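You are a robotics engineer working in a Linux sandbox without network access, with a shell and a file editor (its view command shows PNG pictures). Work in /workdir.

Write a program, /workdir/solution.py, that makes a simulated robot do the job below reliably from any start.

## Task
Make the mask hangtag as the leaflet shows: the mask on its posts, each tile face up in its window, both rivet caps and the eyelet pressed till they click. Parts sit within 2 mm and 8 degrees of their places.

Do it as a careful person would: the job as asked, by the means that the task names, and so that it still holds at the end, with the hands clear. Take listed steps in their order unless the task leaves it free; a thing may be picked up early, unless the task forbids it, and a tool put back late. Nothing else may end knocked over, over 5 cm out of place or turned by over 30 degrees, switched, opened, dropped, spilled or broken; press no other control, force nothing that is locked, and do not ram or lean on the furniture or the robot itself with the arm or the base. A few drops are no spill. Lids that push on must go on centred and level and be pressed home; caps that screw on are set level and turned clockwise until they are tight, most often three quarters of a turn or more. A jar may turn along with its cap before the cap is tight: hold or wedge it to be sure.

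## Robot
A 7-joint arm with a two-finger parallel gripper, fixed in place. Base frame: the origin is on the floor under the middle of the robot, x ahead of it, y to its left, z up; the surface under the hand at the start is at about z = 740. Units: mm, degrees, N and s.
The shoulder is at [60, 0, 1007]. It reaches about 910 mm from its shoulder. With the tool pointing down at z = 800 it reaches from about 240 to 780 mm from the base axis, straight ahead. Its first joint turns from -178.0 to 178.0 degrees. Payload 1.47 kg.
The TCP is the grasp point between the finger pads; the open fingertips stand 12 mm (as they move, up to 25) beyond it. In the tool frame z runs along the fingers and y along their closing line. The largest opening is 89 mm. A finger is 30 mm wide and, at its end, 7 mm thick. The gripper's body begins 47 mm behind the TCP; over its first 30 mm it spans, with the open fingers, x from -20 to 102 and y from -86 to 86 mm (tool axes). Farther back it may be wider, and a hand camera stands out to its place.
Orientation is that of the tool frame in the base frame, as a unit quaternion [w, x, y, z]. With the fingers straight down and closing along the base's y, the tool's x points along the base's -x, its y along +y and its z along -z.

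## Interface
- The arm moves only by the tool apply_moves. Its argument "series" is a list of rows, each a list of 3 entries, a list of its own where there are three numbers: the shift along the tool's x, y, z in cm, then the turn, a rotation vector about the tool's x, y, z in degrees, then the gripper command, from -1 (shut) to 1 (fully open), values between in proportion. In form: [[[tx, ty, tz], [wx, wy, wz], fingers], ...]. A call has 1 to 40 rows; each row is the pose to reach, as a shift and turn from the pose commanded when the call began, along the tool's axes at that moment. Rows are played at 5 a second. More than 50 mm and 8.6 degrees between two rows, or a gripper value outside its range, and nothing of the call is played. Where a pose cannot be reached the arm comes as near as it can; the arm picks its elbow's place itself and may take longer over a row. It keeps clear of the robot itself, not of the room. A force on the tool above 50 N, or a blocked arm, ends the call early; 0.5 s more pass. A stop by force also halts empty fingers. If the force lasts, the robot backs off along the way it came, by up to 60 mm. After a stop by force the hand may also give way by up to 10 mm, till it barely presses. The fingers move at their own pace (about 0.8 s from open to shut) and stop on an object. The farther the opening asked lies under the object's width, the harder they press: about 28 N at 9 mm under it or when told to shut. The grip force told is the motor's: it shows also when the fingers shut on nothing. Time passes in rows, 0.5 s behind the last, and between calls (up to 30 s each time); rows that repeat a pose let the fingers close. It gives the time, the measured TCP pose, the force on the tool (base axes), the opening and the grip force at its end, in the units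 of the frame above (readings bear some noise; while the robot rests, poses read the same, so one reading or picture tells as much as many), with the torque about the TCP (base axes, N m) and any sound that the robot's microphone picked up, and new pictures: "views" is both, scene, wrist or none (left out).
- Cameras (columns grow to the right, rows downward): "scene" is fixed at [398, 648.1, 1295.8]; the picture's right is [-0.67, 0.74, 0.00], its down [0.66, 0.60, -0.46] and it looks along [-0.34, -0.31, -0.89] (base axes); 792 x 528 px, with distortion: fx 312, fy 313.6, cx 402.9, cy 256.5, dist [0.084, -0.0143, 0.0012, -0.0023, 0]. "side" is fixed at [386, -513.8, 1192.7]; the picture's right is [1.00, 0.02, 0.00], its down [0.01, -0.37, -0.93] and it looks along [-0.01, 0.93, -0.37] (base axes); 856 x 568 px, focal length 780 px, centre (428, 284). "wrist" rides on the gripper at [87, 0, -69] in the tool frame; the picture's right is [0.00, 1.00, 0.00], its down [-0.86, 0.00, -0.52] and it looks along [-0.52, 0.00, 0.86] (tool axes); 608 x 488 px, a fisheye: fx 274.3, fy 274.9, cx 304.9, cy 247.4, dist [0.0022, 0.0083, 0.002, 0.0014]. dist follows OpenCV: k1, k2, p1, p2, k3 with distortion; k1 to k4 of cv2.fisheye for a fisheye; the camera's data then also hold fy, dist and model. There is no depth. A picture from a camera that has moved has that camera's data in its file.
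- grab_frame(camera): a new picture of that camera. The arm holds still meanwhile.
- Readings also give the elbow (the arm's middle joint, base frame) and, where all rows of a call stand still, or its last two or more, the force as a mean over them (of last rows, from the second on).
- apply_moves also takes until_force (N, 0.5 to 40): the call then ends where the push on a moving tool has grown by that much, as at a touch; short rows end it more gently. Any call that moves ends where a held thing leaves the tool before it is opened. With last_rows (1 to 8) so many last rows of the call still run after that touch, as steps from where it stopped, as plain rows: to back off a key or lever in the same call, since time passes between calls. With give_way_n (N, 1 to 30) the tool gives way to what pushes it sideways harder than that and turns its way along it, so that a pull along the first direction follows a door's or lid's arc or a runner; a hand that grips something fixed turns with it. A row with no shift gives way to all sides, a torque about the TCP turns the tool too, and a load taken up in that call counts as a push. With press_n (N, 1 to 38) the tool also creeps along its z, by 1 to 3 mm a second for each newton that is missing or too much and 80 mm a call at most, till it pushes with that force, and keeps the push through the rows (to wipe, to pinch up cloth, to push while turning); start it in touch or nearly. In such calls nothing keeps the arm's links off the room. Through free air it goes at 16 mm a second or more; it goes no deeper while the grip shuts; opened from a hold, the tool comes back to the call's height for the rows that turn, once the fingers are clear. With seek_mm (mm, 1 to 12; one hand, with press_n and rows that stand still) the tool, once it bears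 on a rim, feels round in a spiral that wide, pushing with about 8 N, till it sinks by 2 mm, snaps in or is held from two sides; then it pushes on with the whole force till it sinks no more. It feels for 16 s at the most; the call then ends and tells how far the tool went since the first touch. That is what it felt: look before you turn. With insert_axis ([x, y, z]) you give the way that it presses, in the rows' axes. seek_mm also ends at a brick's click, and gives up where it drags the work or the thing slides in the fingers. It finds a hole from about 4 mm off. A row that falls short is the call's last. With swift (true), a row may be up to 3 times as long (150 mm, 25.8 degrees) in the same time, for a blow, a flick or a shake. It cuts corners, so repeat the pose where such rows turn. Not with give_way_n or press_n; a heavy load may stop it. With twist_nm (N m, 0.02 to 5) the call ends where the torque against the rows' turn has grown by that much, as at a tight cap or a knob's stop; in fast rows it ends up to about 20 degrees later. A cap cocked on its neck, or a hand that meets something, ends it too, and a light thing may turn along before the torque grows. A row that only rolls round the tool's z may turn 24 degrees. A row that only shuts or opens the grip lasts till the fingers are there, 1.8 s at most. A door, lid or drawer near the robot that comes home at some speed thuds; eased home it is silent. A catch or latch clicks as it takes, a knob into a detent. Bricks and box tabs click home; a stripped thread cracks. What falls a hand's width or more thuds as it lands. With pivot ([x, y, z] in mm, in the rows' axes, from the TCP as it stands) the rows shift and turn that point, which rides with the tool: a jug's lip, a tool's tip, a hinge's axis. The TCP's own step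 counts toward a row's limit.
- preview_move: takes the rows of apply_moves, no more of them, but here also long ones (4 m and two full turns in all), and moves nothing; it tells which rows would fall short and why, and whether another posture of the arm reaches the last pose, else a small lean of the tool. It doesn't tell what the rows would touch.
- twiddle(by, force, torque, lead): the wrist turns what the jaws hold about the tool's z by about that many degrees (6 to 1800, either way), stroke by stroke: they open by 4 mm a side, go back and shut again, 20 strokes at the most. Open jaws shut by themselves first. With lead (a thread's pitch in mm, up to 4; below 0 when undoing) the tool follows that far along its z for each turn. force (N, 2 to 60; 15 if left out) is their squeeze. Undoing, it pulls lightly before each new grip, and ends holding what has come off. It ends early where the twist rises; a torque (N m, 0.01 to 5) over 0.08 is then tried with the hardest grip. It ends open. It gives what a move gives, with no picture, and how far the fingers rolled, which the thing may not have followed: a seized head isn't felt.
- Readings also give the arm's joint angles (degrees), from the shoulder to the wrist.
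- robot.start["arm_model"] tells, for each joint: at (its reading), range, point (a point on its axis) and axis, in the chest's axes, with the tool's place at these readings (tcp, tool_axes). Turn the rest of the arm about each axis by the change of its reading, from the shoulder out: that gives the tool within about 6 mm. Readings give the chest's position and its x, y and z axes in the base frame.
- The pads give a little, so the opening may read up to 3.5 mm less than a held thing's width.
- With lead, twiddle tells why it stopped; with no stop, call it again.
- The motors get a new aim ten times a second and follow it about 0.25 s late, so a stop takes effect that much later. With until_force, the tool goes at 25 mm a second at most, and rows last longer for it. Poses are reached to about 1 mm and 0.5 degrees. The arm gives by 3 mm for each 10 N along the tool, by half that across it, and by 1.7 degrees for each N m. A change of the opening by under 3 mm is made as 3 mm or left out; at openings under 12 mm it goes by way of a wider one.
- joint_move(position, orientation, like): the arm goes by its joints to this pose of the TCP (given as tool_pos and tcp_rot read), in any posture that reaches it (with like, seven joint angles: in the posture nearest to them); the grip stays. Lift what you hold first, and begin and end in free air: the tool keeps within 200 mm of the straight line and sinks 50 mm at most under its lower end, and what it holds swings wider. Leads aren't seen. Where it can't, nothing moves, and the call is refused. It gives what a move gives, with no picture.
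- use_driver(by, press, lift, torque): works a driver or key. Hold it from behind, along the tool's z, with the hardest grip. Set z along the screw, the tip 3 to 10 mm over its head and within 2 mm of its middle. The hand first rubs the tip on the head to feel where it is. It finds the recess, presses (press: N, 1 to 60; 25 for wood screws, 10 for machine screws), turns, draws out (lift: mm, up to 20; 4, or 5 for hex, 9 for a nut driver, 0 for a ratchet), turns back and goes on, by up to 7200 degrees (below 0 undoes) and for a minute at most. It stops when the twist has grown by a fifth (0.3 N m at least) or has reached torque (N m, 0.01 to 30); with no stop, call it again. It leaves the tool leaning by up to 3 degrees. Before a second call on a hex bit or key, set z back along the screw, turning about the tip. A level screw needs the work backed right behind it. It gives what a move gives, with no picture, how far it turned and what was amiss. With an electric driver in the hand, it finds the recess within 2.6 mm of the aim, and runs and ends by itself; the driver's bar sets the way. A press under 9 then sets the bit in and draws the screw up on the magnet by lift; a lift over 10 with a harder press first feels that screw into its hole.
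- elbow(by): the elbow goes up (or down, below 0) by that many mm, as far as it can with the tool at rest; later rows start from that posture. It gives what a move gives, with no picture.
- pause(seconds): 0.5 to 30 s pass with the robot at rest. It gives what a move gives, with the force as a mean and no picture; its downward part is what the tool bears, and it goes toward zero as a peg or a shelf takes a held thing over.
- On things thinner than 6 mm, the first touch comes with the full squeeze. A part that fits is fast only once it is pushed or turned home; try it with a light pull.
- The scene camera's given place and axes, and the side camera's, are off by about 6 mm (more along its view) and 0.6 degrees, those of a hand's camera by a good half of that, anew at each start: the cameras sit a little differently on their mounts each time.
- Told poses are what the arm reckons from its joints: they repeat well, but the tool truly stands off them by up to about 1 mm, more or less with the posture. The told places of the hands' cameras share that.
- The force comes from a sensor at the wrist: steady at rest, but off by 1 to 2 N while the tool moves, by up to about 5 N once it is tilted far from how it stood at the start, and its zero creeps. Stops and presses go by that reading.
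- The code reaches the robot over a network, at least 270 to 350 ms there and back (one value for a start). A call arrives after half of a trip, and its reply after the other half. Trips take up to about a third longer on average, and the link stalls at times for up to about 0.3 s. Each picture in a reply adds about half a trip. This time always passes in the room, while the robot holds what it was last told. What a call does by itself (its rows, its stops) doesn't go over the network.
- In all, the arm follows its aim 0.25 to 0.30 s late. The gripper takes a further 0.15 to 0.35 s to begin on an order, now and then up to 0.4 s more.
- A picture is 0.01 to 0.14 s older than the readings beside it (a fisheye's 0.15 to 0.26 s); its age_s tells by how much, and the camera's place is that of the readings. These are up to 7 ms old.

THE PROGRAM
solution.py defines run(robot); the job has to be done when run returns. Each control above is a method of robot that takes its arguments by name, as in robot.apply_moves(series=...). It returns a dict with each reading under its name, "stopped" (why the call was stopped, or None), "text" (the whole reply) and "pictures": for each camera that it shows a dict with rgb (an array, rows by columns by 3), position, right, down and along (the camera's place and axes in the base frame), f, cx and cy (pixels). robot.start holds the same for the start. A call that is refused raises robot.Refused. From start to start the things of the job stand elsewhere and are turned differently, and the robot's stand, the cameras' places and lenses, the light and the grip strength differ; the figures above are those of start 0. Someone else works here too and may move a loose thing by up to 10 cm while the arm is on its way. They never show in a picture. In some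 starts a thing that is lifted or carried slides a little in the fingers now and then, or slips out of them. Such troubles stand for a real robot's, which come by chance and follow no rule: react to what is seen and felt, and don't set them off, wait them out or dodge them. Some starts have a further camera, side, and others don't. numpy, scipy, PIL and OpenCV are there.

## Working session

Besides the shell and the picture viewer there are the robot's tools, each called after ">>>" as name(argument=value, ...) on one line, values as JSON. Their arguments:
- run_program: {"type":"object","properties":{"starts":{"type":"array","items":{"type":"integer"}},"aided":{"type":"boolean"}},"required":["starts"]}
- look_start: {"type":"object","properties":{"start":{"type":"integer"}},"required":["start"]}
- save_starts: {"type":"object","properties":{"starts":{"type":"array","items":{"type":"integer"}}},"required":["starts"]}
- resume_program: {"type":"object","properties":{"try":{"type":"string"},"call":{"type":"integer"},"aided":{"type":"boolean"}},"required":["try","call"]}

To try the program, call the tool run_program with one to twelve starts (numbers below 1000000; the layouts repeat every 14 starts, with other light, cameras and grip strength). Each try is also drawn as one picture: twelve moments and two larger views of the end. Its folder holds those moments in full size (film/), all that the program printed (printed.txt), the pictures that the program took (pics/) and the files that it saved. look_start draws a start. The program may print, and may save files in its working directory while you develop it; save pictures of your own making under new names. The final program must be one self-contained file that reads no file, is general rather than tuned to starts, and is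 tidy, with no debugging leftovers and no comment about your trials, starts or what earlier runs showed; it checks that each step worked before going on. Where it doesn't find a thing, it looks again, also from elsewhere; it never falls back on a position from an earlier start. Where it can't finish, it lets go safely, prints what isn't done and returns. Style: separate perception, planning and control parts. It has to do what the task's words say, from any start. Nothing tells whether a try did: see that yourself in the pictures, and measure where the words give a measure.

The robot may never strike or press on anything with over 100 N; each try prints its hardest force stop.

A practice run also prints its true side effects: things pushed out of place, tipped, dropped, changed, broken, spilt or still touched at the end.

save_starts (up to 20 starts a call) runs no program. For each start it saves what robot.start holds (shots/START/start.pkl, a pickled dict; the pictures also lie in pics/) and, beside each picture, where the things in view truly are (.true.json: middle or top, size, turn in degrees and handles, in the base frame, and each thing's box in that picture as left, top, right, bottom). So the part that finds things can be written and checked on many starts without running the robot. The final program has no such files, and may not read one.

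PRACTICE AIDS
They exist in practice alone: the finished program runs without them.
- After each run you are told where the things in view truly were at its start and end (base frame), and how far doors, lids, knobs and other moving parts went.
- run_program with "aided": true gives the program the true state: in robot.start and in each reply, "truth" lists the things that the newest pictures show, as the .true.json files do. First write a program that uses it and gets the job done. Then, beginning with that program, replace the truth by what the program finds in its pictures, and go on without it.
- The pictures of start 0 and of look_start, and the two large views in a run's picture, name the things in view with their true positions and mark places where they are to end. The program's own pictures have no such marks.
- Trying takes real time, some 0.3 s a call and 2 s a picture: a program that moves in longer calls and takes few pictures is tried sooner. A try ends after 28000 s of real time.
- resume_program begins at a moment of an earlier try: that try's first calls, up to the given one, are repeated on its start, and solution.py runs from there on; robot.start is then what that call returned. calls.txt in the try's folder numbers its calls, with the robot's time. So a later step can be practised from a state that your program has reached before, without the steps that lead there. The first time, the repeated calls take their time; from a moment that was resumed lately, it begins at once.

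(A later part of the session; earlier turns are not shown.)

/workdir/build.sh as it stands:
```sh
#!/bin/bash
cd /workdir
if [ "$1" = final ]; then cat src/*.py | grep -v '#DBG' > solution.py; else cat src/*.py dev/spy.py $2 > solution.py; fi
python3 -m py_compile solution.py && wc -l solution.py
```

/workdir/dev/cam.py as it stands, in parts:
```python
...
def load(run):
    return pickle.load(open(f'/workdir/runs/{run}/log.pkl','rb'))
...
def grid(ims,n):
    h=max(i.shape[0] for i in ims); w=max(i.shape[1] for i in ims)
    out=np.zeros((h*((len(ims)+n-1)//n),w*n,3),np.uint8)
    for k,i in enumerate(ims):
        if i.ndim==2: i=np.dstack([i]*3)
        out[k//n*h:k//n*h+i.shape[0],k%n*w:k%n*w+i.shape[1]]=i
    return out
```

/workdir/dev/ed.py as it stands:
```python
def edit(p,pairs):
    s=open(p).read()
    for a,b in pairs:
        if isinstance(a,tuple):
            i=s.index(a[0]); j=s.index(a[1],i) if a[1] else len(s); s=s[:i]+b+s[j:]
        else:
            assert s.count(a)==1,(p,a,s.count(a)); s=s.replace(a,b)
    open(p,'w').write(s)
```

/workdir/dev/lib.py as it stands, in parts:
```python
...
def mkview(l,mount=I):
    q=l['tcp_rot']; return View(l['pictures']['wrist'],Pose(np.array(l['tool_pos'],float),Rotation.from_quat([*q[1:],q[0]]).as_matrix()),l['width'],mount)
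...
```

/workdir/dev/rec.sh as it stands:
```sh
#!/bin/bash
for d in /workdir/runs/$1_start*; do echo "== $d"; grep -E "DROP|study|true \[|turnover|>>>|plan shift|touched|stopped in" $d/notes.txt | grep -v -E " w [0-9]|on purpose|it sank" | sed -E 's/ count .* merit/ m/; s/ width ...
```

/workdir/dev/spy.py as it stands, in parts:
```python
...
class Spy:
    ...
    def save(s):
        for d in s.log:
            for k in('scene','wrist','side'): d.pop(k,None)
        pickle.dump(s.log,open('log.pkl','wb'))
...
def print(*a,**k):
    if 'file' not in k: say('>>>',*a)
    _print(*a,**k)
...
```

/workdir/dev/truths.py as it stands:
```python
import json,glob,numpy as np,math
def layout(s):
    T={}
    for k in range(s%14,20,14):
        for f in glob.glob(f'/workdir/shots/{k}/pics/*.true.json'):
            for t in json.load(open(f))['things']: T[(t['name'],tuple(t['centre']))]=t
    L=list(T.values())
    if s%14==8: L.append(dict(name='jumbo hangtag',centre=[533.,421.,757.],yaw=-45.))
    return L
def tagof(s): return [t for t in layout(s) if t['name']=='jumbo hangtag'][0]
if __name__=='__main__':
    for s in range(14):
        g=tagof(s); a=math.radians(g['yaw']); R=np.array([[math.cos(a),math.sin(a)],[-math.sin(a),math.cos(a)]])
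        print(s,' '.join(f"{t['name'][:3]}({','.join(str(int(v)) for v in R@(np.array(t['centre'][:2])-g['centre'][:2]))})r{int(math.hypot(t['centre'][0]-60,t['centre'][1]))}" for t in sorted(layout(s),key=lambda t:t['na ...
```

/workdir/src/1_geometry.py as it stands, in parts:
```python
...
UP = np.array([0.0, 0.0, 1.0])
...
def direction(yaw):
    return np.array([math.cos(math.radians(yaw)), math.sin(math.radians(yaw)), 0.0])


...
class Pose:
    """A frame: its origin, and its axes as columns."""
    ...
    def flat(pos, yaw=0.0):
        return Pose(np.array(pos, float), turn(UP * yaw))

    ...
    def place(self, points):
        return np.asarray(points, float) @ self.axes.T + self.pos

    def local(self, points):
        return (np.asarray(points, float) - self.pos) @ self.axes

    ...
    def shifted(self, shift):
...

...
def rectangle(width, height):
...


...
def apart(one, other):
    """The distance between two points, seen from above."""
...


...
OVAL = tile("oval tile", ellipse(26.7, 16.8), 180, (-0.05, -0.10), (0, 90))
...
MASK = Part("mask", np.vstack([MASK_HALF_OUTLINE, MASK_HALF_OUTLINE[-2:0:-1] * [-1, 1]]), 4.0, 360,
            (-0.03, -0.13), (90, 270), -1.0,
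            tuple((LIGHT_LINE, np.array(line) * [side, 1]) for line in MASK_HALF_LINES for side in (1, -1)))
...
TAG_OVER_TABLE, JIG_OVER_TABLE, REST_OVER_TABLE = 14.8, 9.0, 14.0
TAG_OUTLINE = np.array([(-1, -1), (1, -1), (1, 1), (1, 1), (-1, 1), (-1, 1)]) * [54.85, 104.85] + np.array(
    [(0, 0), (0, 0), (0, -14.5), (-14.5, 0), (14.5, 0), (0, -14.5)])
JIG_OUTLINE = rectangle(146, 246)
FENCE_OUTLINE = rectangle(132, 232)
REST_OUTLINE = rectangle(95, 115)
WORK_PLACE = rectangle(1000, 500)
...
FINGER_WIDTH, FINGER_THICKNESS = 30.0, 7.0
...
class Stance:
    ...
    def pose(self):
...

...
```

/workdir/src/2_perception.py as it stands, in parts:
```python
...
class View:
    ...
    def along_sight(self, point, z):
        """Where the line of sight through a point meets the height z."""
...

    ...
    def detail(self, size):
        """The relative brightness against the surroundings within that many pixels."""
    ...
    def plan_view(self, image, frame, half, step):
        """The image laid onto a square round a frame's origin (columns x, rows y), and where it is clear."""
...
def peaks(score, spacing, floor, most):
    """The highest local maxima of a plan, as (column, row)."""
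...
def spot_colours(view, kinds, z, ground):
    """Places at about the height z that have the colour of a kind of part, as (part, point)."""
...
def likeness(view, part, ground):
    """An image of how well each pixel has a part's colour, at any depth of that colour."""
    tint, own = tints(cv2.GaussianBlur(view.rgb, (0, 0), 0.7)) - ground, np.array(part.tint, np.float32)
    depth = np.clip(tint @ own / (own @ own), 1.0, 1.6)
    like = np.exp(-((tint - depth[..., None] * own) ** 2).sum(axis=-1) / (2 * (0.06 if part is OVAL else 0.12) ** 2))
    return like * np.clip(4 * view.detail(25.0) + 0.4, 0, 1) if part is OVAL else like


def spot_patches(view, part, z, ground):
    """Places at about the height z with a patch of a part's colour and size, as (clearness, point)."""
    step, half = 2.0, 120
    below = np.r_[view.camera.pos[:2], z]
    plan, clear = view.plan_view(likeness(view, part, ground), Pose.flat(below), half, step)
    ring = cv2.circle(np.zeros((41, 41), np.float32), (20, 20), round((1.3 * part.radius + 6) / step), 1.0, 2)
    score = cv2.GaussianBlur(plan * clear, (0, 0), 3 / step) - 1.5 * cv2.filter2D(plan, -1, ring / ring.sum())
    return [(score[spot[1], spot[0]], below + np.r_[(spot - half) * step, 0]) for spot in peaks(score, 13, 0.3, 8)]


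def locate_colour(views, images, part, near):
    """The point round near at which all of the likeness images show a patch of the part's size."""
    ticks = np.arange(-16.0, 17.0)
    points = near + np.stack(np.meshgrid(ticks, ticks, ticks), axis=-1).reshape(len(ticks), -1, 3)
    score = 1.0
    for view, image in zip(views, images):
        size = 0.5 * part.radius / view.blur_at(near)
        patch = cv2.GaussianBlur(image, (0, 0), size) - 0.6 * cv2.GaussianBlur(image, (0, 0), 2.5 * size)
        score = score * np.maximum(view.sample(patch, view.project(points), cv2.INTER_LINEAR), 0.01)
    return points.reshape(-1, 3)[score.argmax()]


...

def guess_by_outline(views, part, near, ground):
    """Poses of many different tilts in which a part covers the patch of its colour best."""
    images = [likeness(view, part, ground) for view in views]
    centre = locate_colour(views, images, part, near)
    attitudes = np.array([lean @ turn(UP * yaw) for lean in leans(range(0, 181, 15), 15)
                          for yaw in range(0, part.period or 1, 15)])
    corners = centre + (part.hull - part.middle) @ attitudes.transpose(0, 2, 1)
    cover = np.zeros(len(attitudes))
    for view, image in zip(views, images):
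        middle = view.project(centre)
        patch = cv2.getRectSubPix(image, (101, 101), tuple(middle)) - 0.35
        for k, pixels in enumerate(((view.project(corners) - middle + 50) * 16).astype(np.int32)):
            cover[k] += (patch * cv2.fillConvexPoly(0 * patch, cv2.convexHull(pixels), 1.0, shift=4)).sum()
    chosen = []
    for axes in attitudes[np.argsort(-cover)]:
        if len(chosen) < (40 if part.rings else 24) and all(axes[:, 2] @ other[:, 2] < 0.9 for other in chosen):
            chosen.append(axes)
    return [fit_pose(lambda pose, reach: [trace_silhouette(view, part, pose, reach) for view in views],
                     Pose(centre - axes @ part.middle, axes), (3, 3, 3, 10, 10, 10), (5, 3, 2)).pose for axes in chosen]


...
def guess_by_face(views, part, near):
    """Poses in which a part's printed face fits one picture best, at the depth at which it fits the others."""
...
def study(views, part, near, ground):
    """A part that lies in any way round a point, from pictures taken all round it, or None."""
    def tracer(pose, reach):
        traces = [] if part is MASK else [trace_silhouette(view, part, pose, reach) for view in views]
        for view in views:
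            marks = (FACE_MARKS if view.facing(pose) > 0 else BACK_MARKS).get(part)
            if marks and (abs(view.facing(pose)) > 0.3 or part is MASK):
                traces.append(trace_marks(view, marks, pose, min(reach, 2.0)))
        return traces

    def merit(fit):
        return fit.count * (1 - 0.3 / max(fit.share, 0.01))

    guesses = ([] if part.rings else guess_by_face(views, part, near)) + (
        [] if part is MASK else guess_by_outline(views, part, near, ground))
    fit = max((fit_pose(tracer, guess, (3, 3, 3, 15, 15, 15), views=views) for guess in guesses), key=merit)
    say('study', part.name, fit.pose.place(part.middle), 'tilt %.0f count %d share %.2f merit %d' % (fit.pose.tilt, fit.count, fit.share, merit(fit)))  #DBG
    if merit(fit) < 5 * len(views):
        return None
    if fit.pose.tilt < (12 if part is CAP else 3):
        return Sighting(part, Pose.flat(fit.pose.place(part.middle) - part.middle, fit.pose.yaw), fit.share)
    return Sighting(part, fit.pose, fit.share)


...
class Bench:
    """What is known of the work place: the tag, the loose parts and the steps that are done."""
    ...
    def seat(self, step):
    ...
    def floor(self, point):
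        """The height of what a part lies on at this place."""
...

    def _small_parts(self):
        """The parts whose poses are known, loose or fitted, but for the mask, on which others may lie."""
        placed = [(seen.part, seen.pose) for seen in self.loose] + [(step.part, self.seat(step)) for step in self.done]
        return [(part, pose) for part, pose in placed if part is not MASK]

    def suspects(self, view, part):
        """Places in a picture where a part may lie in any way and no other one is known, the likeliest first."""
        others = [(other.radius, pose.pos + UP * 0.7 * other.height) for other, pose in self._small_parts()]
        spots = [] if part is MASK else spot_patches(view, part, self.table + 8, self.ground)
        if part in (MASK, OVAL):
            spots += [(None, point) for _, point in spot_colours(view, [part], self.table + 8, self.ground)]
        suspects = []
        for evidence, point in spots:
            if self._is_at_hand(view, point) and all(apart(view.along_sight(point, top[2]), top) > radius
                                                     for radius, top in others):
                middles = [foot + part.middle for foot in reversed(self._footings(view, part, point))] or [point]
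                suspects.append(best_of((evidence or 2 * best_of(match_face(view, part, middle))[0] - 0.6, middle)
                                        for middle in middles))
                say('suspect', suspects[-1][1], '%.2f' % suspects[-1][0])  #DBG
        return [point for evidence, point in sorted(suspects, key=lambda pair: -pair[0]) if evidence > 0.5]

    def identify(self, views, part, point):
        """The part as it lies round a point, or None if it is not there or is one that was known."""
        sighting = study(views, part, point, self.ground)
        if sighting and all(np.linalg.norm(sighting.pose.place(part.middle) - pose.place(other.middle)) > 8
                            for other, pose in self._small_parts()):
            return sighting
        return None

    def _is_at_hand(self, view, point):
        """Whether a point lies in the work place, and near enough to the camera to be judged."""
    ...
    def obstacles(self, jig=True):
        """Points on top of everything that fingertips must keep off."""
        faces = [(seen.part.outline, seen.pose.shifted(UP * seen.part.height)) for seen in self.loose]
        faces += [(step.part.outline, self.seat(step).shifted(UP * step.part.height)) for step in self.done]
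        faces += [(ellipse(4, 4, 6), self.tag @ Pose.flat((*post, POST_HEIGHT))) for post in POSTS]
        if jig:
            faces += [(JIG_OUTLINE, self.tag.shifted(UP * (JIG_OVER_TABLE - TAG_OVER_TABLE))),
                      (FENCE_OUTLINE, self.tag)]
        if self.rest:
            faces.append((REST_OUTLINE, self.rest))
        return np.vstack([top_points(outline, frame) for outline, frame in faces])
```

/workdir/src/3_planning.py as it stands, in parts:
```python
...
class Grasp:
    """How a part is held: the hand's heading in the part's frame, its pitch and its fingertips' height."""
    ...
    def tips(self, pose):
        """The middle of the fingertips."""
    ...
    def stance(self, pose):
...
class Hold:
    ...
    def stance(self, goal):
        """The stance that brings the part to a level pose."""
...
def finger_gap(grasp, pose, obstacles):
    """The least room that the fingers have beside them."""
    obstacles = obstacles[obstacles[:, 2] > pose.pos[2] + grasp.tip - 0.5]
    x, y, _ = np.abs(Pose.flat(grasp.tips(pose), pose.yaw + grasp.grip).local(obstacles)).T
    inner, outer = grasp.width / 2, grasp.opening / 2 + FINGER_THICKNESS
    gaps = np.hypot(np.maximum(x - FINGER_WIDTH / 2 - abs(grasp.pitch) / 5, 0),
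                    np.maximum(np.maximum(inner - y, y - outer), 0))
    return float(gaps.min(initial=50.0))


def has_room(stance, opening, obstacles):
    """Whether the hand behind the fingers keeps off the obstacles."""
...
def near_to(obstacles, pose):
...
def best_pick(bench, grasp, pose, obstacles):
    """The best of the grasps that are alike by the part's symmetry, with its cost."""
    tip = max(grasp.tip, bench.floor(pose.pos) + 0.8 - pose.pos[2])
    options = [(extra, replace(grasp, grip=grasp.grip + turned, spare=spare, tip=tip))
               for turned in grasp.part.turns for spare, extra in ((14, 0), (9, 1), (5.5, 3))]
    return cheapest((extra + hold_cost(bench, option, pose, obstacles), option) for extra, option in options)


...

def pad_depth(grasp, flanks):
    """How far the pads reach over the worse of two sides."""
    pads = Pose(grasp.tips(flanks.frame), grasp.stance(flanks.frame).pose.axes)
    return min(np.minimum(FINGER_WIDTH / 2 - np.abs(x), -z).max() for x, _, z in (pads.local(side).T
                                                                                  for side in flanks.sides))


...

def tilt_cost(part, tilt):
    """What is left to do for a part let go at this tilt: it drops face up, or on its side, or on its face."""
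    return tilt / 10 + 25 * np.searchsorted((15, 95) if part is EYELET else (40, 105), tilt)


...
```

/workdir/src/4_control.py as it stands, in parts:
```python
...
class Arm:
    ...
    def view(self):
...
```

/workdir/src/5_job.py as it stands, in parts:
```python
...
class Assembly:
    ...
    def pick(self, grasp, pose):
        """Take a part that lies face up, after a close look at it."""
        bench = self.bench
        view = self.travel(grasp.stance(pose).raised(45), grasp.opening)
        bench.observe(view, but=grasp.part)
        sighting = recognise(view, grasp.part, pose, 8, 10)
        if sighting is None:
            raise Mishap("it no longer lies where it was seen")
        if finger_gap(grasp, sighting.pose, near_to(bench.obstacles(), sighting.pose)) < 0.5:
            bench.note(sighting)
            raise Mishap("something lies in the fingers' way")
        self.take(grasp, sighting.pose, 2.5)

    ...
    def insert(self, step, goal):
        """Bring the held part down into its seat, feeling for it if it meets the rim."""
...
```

View /workdir/v/m1.png

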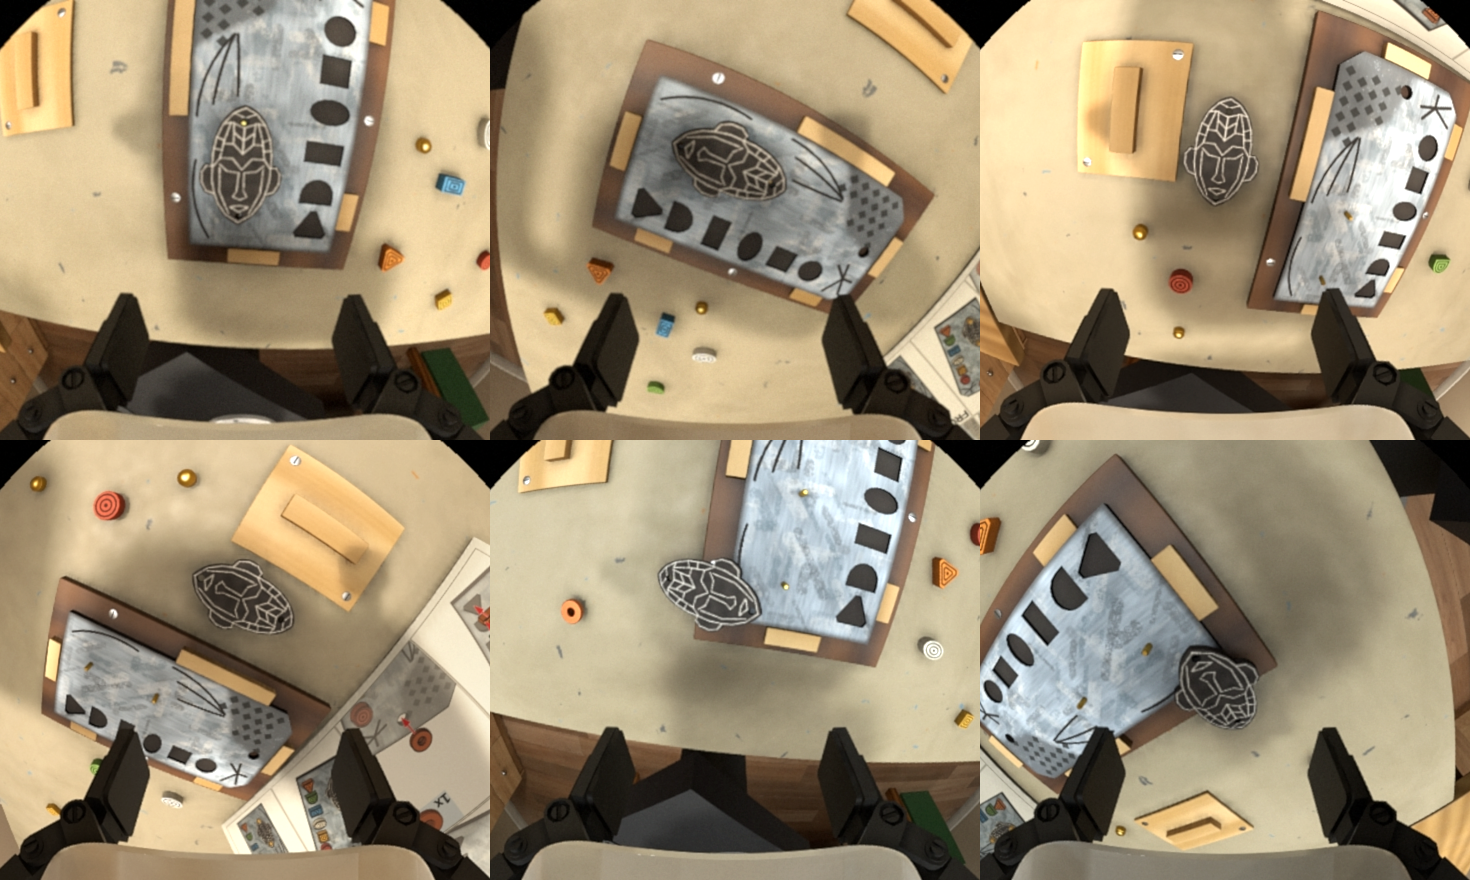

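```bash
cd /workdir && grep -E "^(6[0-9]|7[0-9]|8[0-3]) " runs/019_start58/notes.txt | grep -v -E "suspect|search" | cut -c1-160; python3 - <<'E'
import sys; sys.path.insert(0,'dev')
from lib import *
L=load('019_start58')
for k in range(68,78):
    l=L[k]; print(k,len(l['kw'].get('series',[])),l['tool_pos'],l['width'],l['wrist_force'],(l.get('stopped') or '')[:60],[(t['centre'],t['yaw']) for t in l.get('truth',[]) if 'mask' in t['name']] if l['pictures'] else '')
print(L[0]['cal'][2])
ims=[]
for r in ('019_start58','019_start59','018_start57'):
    L=load(r); mp,ma,tp,ty=L[0]['cal']; tag=Pose.flat(tp,ty)
    v=[mkview(l,Pose(mp,ma)) for l in L[1:5] if l['pictures']][1]
    im,cl=v.plan_view(v.rgb,tag,420,1/3); im=np.clip(im[::-1,170:-170]*1.2,0,255).astype(np.uint8).copy()
    for x in range(-80,81,10): cv2.line(im,(250+3*x,0),(250+3*x,840),(255,0,0) if x%50==0 else (0,160,0),1) if abs(x)>=50 or x==0 else 0
    for y in range(-130,131,10): cv2.line(im,(0,420-3*y),(500,420-3*y),(255,0,0) if y%50==0 else (0,160,0),1)
    ims.append(im)
save('m2.png',grid(ims,3))
E
```

```text
60 DROP table [179.8 561.2 786.2] -56
60 >>> mask: dropped on purpose
69 study mask [152.5 576.8 742.4] tilt 0 count 1507 share 0.99 merit 1048
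69   true [153.0, 578.0, 742.0] tilt 0 yaw 58.0 | seen yaw 58
69 plan seat cost 0.3 grip 270 pitch 0 tip 0.6 spare 14.0 rolls -67 3 [152.5 576.8 740.4] [384.  369.4 755. ]
75 >>> mask: the fingers closed to 0 mm, not to 51 mm
83 study mask [156.9 585.6 742.6] tilt 0 count 1506 share 0.99 merit 1047
83   true [157.0, 586.0, 742.0] tilt 0 yaw 59.0 | seen yaw 59
83 plan seat cost 0.3 grip 270 pitch 0 tip 0.4 spare 14.0 rolls -68 3 [156.9 585.6 740.6] [384.  369.4 755. ]
68 15 [152.3, 577.3, 816.3] 88.9 [0.0, 0.1, -0.3]  [([153.0, 578.0, 742.0], 58.0)]
69 14 [152.4, 576.9, 815.9] 88.9 [0.2, 0.0, -0.4]  [([153.0, 578.0, 742.0], 58.0)]
70 5 [152.4, 576.6, 860.2] 64.9 [0.3, -0.1, -0.3]  
71 0 [152.7, 577.4, 860.6] 64.9 [0.3, 0.0, -0.4]  
72 12 [152.4, 576.3, 808.9] 64.9 [0.3, 0.2, -0.3]  [([153.0, 578.0, 742.0], 58.0)]
73 6 [152.6, 577.4, 771.1] 64.9 [0.3, 0.0, -0.2]  
74 5 [152.0, 577.0, 764.4] 64.9 [0.1, 0.1, -0.4]  
75 5 [151.9, 577.6, 768.4] 0.0 [-1.5, -2.5, 8.1]  
76 5 [152.2, 577.2, 769.0] 7.7 [1.2, 0.5, 1.6]  
77 3 [151.8, 577.2, 779.2] 7.9 [0.1, 0.3, -0.4]  
[427.66 384.85 755.  ]
```

View /workdir/v/m2.png

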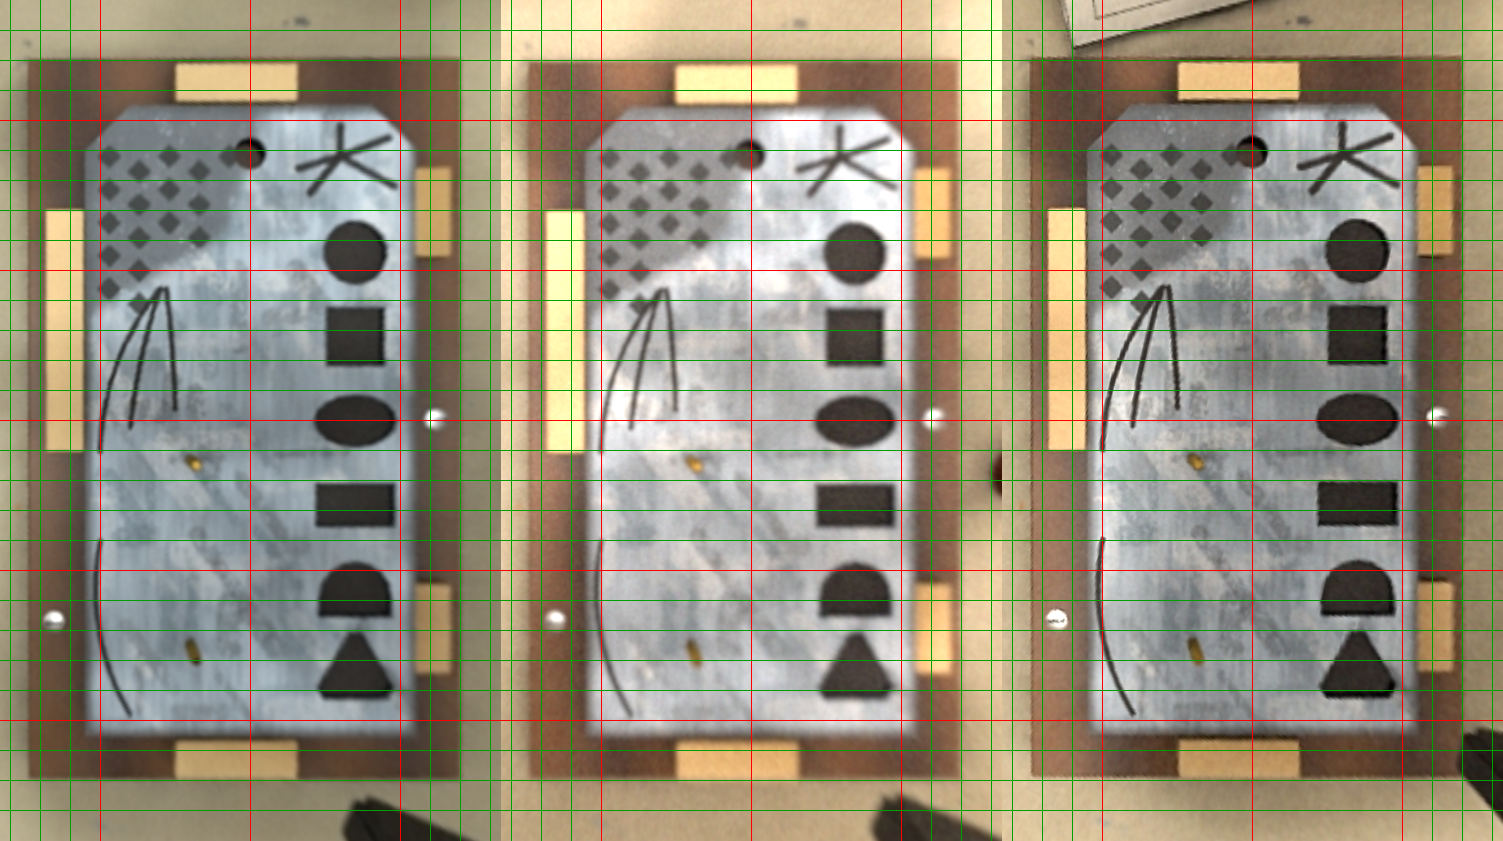

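```bash
cd /workdir && cat > /tmp/ed4.py <<'E'
import sys; sys.path.insert(0,'dev')
from ed import edit
edit('src/1_geometry.py',[
('''FENCE_OUTLINE = rectangle(132, 232)
''','''FENCES = (((12, 80), (-62, 30)), ((12, 30), (61.5, 70)), ((12, 30), (61.5, -70)),     # sizes and middles
          ((41, 12), (-4.5, 112)), ((41, 12), (-4.5, -112)))
'''),
])
edit('src/2_perception.py',[
('''            faces += [(JIG_OUTLINE, self.tag.shifted(UP * (JIG_OVER_TABLE - TAG_OVER_TABLE))),
                      (FENCE_OUTLINE, self.tag)]
''','''            foot = Pose.flat((*self.tag.pos[:2], self.table), self.tag.yaw)
            faces += [(JIG_OUTLINE, foot.shifted(UP * JIG_OVER_TABLE)), (TAG_OUTLINE, foot.shifted(UP * TAG_OVER_TABLE))]
            faces += [(rectangle(*size), foot @ Pose.flat((*middle, TAG_OVER_TABLE))) for size, middle in FENCES]
'''),
])
edit('src/3_planning.py',[
('pose.pos[2] + grasp.tip - 0.5]','pose.pos[2] + grasp.tip + 0.5]'),
('bench.floor(pose.pos) + 0.8 - pose.pos[2])','bench.floor(pose.pos) - 0.3 - pose.pos[2])'),
(('def pad_depth(','def tilt_cost('),'''def pad_depths(grasp, flanks):
    """How far the pads reach over each of the two sides."""
    pads = Pose(grasp.tips(flanks.frame), grasp.stance(flanks.frame).pose.axes)
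    return [np.minimum(FINGER_WIDTH / 2 - np.abs(x), -z).max() for x, _, z in (pads.local(side).T
                                                                               for side in flanks.sides)]


def flank_pick(bench, flanks, pitch, aside, obstacles):
    """The lowest grasp on a part's flanks for which the hand has room, with its cost.

    One that reaches only the higher side is a last resort: it pushes the part off what it leans on.
    """
    near = near_to(obstacles, flanks.frame)
    for tip in np.arange(0.3, flanks.block.height, 1.0):
        cost, grasp = best_pick(bench, Grasp(flanks.block, 0, pitch, tip, aside), flanks.frame, near)
        depths = pad_depths(grasp, flanks)
        if max(depths) < 1.5:
            break
        if cost < math.inf and has_room(grasp.stance(flanks.frame), grasp.opening, obstacles):
            return cost + 10 * flanks.skew + 4 * np.clip(4 - min(depths), 0, 4) ** 2, grasp
    return math.inf, None


'''),
])
edit('src/5_job.py',[
('''        if finger_gap(grasp, sighting.pose,''','''        grasp = replace(grasp, tip=grasp.tip + pose.pos[2] - sighting.pose.pos[2])
        if finger_gap(grasp, sighting.pose,'''),
])
E
python3 /tmp/ed4.py; cat > dev/f8.py <<'E'
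import sys; sys.path.insert(0,'dev')
from lib import *
def lace(view):
    return np.clip(cv2.GaussianBlur(np.clip(view.detail(2.0),0,0.5),(0,0),3)/0.12,0,1)
for r,ks in (('019_start56',(49,70,71,73,74,76)),('019_start60',(26,27,29,30,31,32)),('018_start58',(30,46,47,49,50,51,52)),('019_start59',range(26,120)),('018_start57',range(28,36))):
    L=load(r); mp,ma,tp,ty=L[0]['cal']; m=Pose(mp,ma); tag=Pose.flat(tp,ty); B=Bench(tag,[mkview(l,m) for l in L[1:5] if l['pictures']])
    for k in ks:
        if not L[k]['pictures'] or abs(L[k]['tool_pos'][2]-860)>3: continue
        v=mkview(L[k],m); T=[np.array(t['centre']) for t in L[k]['truth'] if 'mask' in t['name']]
        step,half=2.0,120; below=np.r_[v.camera.pos[:2],B.table+8]
        plan,clear=v.plan_view(lace(v),Pose.flat(below),half,step)
        score=cv2.GaussianBlur(plan*clear,(0,0),12/step)
        out=[]
        for s in peaks(score,13,0.2,8):
            p=below+np.r_[(s-half)*step,0]
            if B._is_at_hand(v,p): out.append('%s%.2f'%('*' if T and apart(v.along_sight(p,T[0][2]),T[0])<25 else '',score[s[1],s[0]])+('(%.0f)'%apart(p,T[0]) if T and apart(p,T[0])<30 else '')+('L' if tag.local(p)[1]>125 else ''))
        print(r,k,'d %.0f'%np.linalg.norm(T[0]-v.camera.pos) if T else '',out)
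E
python3 dev/f8.py
```

```text
019_start56 49 d 181 ['*0.68(9)', '0.37', '0.35', '0.31', '0.27']
019_start56 70 d 173 ['*0.67(9)', '0.39', '0.35', '0.29', '0.25']
019_start56 71 d 172 ['*0.70(15)', '0.41', '0.39', '0.38', '0.35', '0.33']
019_start56 73 d 172 ['*0.68(16)', '0.47', '0.44']
019_start56 74 d 218 ['*0.75(6)', '0.39', '0.39']
019_start56 76 d 186 ['*0.65(3)', '0.38', '0.38', '0.22']
019_start60 26 d 188 ['*0.75(7)', '0.51', '0.51', '0.50']
019_start60 27 d 190 ['*0.78(9)', '0.55', '0.51', '0.45']
019_start60 29 d 190 ['*0.78(10)', '0.49', '0.39L', '0.38L']
019_start60 30 d 199 ['*0.80(5)', '0.50', '0.47']
019_start60 31 d 246 ['*0.85(8)']
019_start60 32 d 213 ['0.48', '0.38', '0.33', '0.24', '0.24']
018_start58 30 d 183 ['*0.78(6)', '0.38', '0.37', '0.36', '0.30']
018_start58 46 d 198 ['*0.73(6)']
018_start58 47 d 196 ['*0.73(6)', '0.33', '0.30']
018_start58 49 d 199 ['*0.73(3)', '0.37']
018_start58 50 d 257 ['*0.77(8)', '0.36']
018_start58 51 d 193 ['*0.72(7)', '0.45', '0.38', '0.35']
018_start58 52 d 310 ['0.49', '0.47', '0.44', '0.36']
019_start59 29 d 175 ['*0.59(10)', '0.34', '0.27', '0.23', '0.22']
019_start59 46 d 192 ['*0.56(7)', '0.28', '0.21']
019_start59 65 d 170 ['*0.64(9)', '0.34', '0.33', '0.27']
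019_start59 81 d 193 ['*0.55(7)', '0.45', '0.37']
019_start59 104 d 169 ['*0.64(9)', '0.35', '0.33', '0.27']
018_start57 34 d 178 ['*0.84(16)', '0.61', '0.56', '0.45']
```

```bash
cd /workdir && cat > /tmp/ed5.py <<'E'
import sys; sys.path.insert(0,'dev')
from ed import edit
edit('src/2_perception.py',[
('''    """An image of how well each pixel has a part's colour, at any depth of that colour."""
''','''    """An image of how well each pixel has a part's colour, at any depth of it, or the mask's light lines."""
    if part is MASK:
        return np.minimum(cv2.GaussianBlur(np.clip(view.detail(2.0), 0, 0.5), (0, 0), 3) / 0.12, 1)
'''),
('''    ring = cv2.circle(np.zeros((41, 41), np.float32), (20, 20), round((1.3 * part.radius + 6) / step), 1.0, 2)
    score = cv2.GaussianBlur(plan * clear, (0, 0), 3 / step) - 1.5 * cv2.filter2D(plan, -1, ring / ring.sum())
''','''    score = cv2.GaussianBlur(plan * clear, (0, 0), (12 if part is MASK else 3) / step)
    if part is not MASK:
        ring = cv2.circle(np.zeros((41, 41), np.float32), (20, 20), round((1.3 * part.radius + 6) / step), 1.0, 2)
        score -= 1.5 * cv2.filter2D(plan, -1, ring / ring.sum())
'''),
(('    def _small_parts(self):','        suspects = []'),'''    def _lookalikes(self, part):
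        """The parts of known pose, loose or fitted, that are about as large as this one."""
        placed = [(seen.part, seen.pose) for seen in self.loose] + [(step.part, self.seat(step)) for step in self.done]
        return [(other, pose) for other, pose in placed if MASK not in (part, other)]

    def suspects(self, view, part):
        """Places in a picture where a part may lie in any way and no other one is known, the likeliest first."""
        others = [(other.radius, pose.pos + UP * 0.7 * other.height) for other, pose in self._lookalikes(part)]
        spots = spot_patches(view, part, self.table + 8, self.ground)
        if part is OVAL:
            spots += [(None, point) for _, point in spot_colours(view, [part], self.table + 8, self.ground)]
'''),
('self._small_parts()):','self._lookalikes(part)):'),
])
E
python3 /tmp/ed5.py; cat > dev/f9.py <<'E'
import sys; sys.path.insert(0,'dev')
from lib import *
import lib
lib.say=lambda *a:None
rng=np.random.default_rng(0)
for r,ks in (('019_start58',(34,50,69,99)),('019_start59',(33,50,69)),('018_start57',(38,)),('018_start56',(36,))):
    L=load(r); mp,ma,tp,ty=L[0]['cal']; m=Pose(mp,ma); tag=Pose.flat(tp,ty); B=Bench(tag,[mkview(l,m) for l in L[1:5] if l['pictures']])
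    ks=[int(l.split()[0]) for l in open('runs/%s/notes.txt'%r) if ' study mask' in l][:len(ks)+1]
    for k in ks:
        V=[mkview(l,m) for l in L[k-8:k+1] if l['pictures']][-4:]; t=[t for t in L[k]['truth'] if 'mask' in t['name']][0]; c=np.array(t['centre'],float)
        a=rng.uniform(0,360); near=np.r_[(c+direction(a)*10)[:2],B.table+17]
        p=locate_colour(V,[likeness(v,MASK,B.ground) for v in V],MASK,near)
        t0=time.time(); s=study(V,MASK,near,B.ground); t1=time.time(); s2=study(V,MASK,p,B.ground)
        print(r,k,c,t['tilt'],'locate',p-c,[None if q is None else (np.linalg.norm(q.pose.place(MASK.middle)-c).round(1),round(q.pose.tilt)) for q in (s,s2)],'%.1f s'%(t1-t0),flush=True)
E
python3 dev/f9.py
```

```text
019_start58 34 [336. 353. 761.] 16 locate [ 0.48 -0.58 -9.8 ] [(np.float64(1.3), 16), (np.float64(1.3), 16)] 20.5 s
019_start58 50 [180. 505. 742.] 0 locate [-0.24 -1.08 -0.8 ] [(np.float64(1.0), 0), (np.float64(1.1), 0)] 19.8 s
019_start58 69 [153. 578. 742.] 0 locate [-0.33 -1.45 -0.8 ] [(np.float64(1.3), 0), (np.float64(1.3), 0)] 18.7 s
019_start58 83 [157. 586. 742.] 0 locate [-0.05  0.04 -0.8 ] [(np.float64(0.7), 0), (np.float64(0.7), 0)] 23.3 s
019_start58 98 [317. 372. 753.] 17 locate [ 2.87 -3.22 -7.8 ] [(np.float64(0.8), 17), (np.float64(0.8), 17)] 20.3 s
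019_start59 33 [500. 377. 757.] 7 locate [ -0.47   2.79 -10.  ] [(np.float64(0.6), 7), (np.float64(0.6), 7)] 19.3 s
019_start59 50 [533. 211. 742.] 0 locate [-0.84  1.79 -1.  ] [None, (np.float64(0.8), 0)] 20.7 s
019_start59 69 [453. 443. 766.] 21 locate [ 0.72  1.08 -5.  ] [(np.float64(0.6), 20), (np.float64(0.6), 20)] 20.5 s
019_start59 85 [310. 493. 742.] 0 locate [ 0.37  2.29 -1.  ] [(np.float64(1.7), 6), (np.float64(1.2), 0)] 15.9 s
018_start57 38 [304. 462. 758.] 2 locate [ 3.18  6.03 -4.8 ] [(np.float64(1.6), 0), (np.float64(1.6), 0)] 14.9 s
018_start56 36 [348. 338. 766.] 22 locate [ 2.02  0.84 -2.6 ] [(np.float64(1.4), 21), (np.float64(1.4), 21)] 15.5 s
```

```bash
cd /workdir && cat > /tmp/ed6.py <<'E'
import sys; sys.path.insert(0,'dev')
from ed import edit
edit('src/2_perception.py',[
('''def guess_by_outline(views, part, near, ground):
    """Poses of many different tilts in which a part covers the patch of its colour best."""
    images = [likeness(view, part, ground) for view in views]
    centre = locate_colour(views, images, part, near)
''','''def guess_by_outline(views, images, part, centre):
    """Poses of many different tilts in which a part covers its patch in the likeness images best."""
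'''),
('''    guesses = ([] if part.rings else guess_by_face(views, part, near)) + (
        [] if part is MASK else guess_by_outline(views, part, near, ground))
''','''    images = [likeness(view, part, ground) for view in views]
    centre = locate_colour(views, images, part, near)
    guesses = [] if part.rings else guess_by_face(views, part, near if part is OVAL else centre)
    if part is not MASK:
        guesses += guess_by_outline(views, images, part, centre)
'''),
('def locate_colour','def locate_patch'),('centre = locate_colour','centre = locate_patch'),
])
E
python3 /tmp/ed6.py; ls /tmp/cases.pkl && python3 dev/f5.py 2>&1 | grep -v "^study" | cut -c1-120 | tail -70 | awk '{printf "%s | ", $0; if (NR%2==0) print ""}'
```

```text
/tmp/cases.pkl
multiprocessing.pool.RemoteTraceback:  | """ | 
  File "/workdir/dev/f5.py", line 13, in one |     S=[[p for e,p in sorted(b.suspects(v,part),key=lambda x:-x[0]) if e>.5] for v in V]; ranks=[[i for i,p in enumerate( | 
              ^^^ | ValueError: too many values to unpack (expected 2) | 
""" |  | 
The above exception was the direct cause of the following exception: |  | 
Traceback (most recent call last): |   File "/workdir/dev/f5.py", line 23, in <module> | 
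ValueError: too many values to unpack (expected 2) | 
```

```bash
cd /workdir && sed -i 's/\[p for e,p in sorted(b.suspects(v,part),key=lambda x:-x\[0\]) if e>.5\]/b.suspects(v,part)/' dev/f5.py && sed -n 5,24p dev/f5.py | cut -c1-260; python3 dev/f5.py > /tmp/f5.out 2>&1; wc -l /tmp/f5.out; grep -v -E "^(study|suspect)" /tmp/f5.out | cut -c1-130 | tail -75
```

```text
cv2.setNumThreads(1)
C=load_cases(); G=pickle.load(open('/tmp/grounds.pkl','rb'))
def one(k):
    c=C[k]; rng=np.random.default_rng(k); t=np.array(c['truth']['centre'],float); part=c['part']; V=c['views']
    b=Bench(c['tag'],V); b.ground=G[c['run']]
    for x in c['all']:
        if x['name'] in NAMES and apart(x['centre'],t)>3:
            q=NAMES[x['name']]; b.loose.append(Sighting(q,Pose.flat(np.array(x['centre'])-q.middle),1))
    S=[b.suspects(v,part) for v in V]; ranks=[[i for i,p in enumerate(s) if apart(p,t)<14][:1] for s in S]
    near=next((s[r[0]] for s,r in zip(S,ranks) if r),t+rng.uniform(-4,4,3))
    t0=time.time(); s=study(V,part,near,b.ground)
    if s is None: return 'BAD %d %s none %s'%(k,part.name,ranks)
    cen=s.pose.place(part.middle); err=np.linalg.norm(cen-t)
    bad=abs(s.pose.tilt-c['truth']['tilt'])>9 or err>(3.9 if part is TRIANGLE else 2.4)
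    return '%s %d %s near %.0f err %.1f tilt %d/%d sh %.2f %.0fs %s of %s'%('BAD' if bad else '   ',k,part.name[:5],np.linalg.norm(near-t),err,s.pose.tilt,c['truth']['tilt'],s.score,time.time()-t0,ranks,[len(x) for x in S])
if __name__=='__main__':
    ks=[int(a) for a in sys.argv[1:]] or [k for k,c in enumerate(C) if c['truth']['tilt']>3 or k%4==0 or c['part'].rings]
    with Pool(2) as P:
        for r in P.imap(one,ks): print(r)
44 /tmp/f5.out
    0 rivet near 2 err 0.8 tilt 90/90 sh 0.90 4s [[0], [0], [0]] of [2, 1, 1]
    1 rivet near 3 err 0.2 tilt 178/180 sh 0.83 5s [[0], [0], [0]] of [1, 1, 1]
    3 round near 1 err 1.4 tilt 176/180 sh 0.85 6s [[0], [0], [0]] of [1, 1, 1]
    4 oval  near 2 err 0.9 tilt 0/0 sh 0.76 8s [[0], [0], [0]] of [1, 1, 2]
    8 arche near 5 err 1.1 tilt 0/0 sh 0.97 8s [[0], [0], [0]] of [1, 1, 1]
    9 arche near 2 err 1.4 tilt 175/180 sh 0.80 8s [[0], [0], [0]] of [1, 1, 1]
    10 oblon near 5 err 0.9 tilt 89/90 sh 0.55 8s [[0], [0], [0]] of [1, 1, 1]
    12 eyele near 2 err 0.6 tilt 44/46 sh 0.78 4s [[0], [0], [0]] of [1, 1, 1]
    13 eyele near 3 err 0.3 tilt 46/47 sh 0.82 5s [[0], [0], [0]] of [1, 1, 1]
    14 rivet near 3 err 1.0 tilt 178/180 sh 0.85 3s [[0], [0], [1]] of [1, 1, 2]
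    15 rivet near 2 err 0.7 tilt 87/90 sh 0.83 4s [[0], [1], [1]] of [1, 2, 2]
    16 round near 0 err 0.5 tilt 0/0 sh 0.97 7s [[0], [0], [0]] of [1, 1, 1]
    20 squar near 7 err 0.8 tilt 0/0 sh 0.91 6s [[0], [0], [0]] of [1, 1, 1]
BAD 23 oblon near 1 err 1.0 tilt 166/180 sh 0.61 8s [[0], [0], [0]] of [1, 1, 1]
BAD 24 oblon near 2 err 0.6 tilt 170/180 sh 0.61 5s [[0], [0], [0]] of [1, 1, 1]
    25 rivet near 2 err 1.4 tilt 88/90 sh 0.80 3s [[0], [0], [0]] of [1, 1, 1]
    26 rivet near 1 err 2.2 tilt 150/151 sh 0.75 4s [[0], [0], [0]] of [1, 1, 1]
    27 rivet near 4 err 1.7 tilt 178/180 sh 0.79 4s [[0], [0], [0]] of [1, 1, 1]
    28 rivet near 3 err 1.2 tilt 87/90 sh 0.78 4s [[0], [0], [0]] of [1, 1, 1]
BAD 31 oval  near 8 err 2.6 tilt 88/90 sh 0.52 6s [[0], [0], [0]] of [1, 2, 1]
    32 oval  near 3 err 0.9 tilt 90/90 sh 0.59 5s [[0], [0], [0]] of [1, 1, 1]
    34 squar near 2 err 1.4 tilt 175/180 sh 0.74 5s [[0], [0], [0]] of [1, 2, 1]
    36 trian near 2 err 1.4 tilt 0/0 sh 0.89 6s [[0], [0], [0]] of [1, 1, 1]
    37 arche near 2 err 1.7 tilt 178/180 sh 0.65 10s [[0], [0], [0]] of [1, 1, 1]
    40 eyele near 5 err 1.7 tilt 0/0 sh 0.87 3s [[0], [0], [0]] of [1, 1, 1]
    41 eyele near 2 err 1.6 tilt 45/46 sh 0.72 4s [[0], [0], [0]] of [1, 1, 1]
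    42 rivet near 1 err 1.1 tilt 87/90 sh 0.84 5s [[0], [0], [0]] of [1, 1, 1]
    43 rivet near 1 err 1.0 tilt 88/90 sh 0.83 5s [[0], [0], [0]] of [1, 1, 1]
    44 round near 3 err 1.2 tilt 0/0 sh 0.97 7s [[0], [], [0]] of [1, 0, 1]
    45 round near 8 err 0.8 tilt 88/90 sh 0.77 5s [[0], [0], [0]] of [1, 1, 1]
BAD 46 oval tile none [[0], [], [0]]
    48 squar near 8 err 2.1 tilt 0/0 sh 0.94 7s [[0], [0], [0]] of [1, 1, 1]
    50 trian near 6 err 2.3 tilt 89/90 sh 0.71 7s [[0], [0], [0]] of [1, 1, 1]
BAD 52 oval  near 6 err 4.0 tilt 89/87 sh 0.39 5s [[], [], [0]] of [1, 2, 1]
    56 eyele near 5 err 1.0 tilt 145/145 sh 0.68 5s [[0], [0], [0]] of [1, 1, 1]
    57 rivet near 2 err 0.4 tilt 0/0 sh 0.85 3s [[0], [0], [0]] of [1, 1, 1]
    58 oval  near 6 err 0.7 tilt 15/15 sh 0.74 5s [[0], [], [0]] of [2, 4, 3]
    60 trian near 2 err 2.4 tilt 0/0 sh 0.84 6s [[0], [0], [0]] of [1, 1, 1]
    63 eyele near 5 err 0.7 tilt 0/0 sh 0.81 3s [[0], [0], [0]] of [1, 1, 1]
    64 rivet near 3 err 0.2 tilt 87/90 sh 0.77 3s [[0], [0], [0]] of [1, 1, 1]
BAD 65 oval  near 9 err 5.5 tilt 92/90 sh 0.38 7s [[0], [], [0]] of [1, 1, 1]
    66 squar near 4 err 0.4 tilt 91/91 sh 0.65 7s [[0], [0], [0]] of [2, 1, 1]
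    67 trian near 4 err 3.7 tilt 25/25 sh 0.80 8s [[0], [0], []] of [3, 1, 1]
    68 eyele near 5 err 1.2 tilt 6/5 sh 0.65 5s [[0], [0], [0]] of [1, 1, 1]
```

```bash
cd /workdir && cat > /tmp/x.py <<'E'
ATTEMPTS=22; TIMES={'mask':2,'eyelet':3}; MODES=['way','tag','table','table']
E
cat dev/e9.py /tmp/x.py > /tmp/h.py && ./build.sh dev /tmp/h.py; sed -i 's/| cut -c1-110/| uniq -f1 | cut -c1-110/' dev/rec.sh; sed -i "s/; echo; done/ | cut -c1-900; echo; done/" dev/rec.sh
```

```text
1895 solution.py
```

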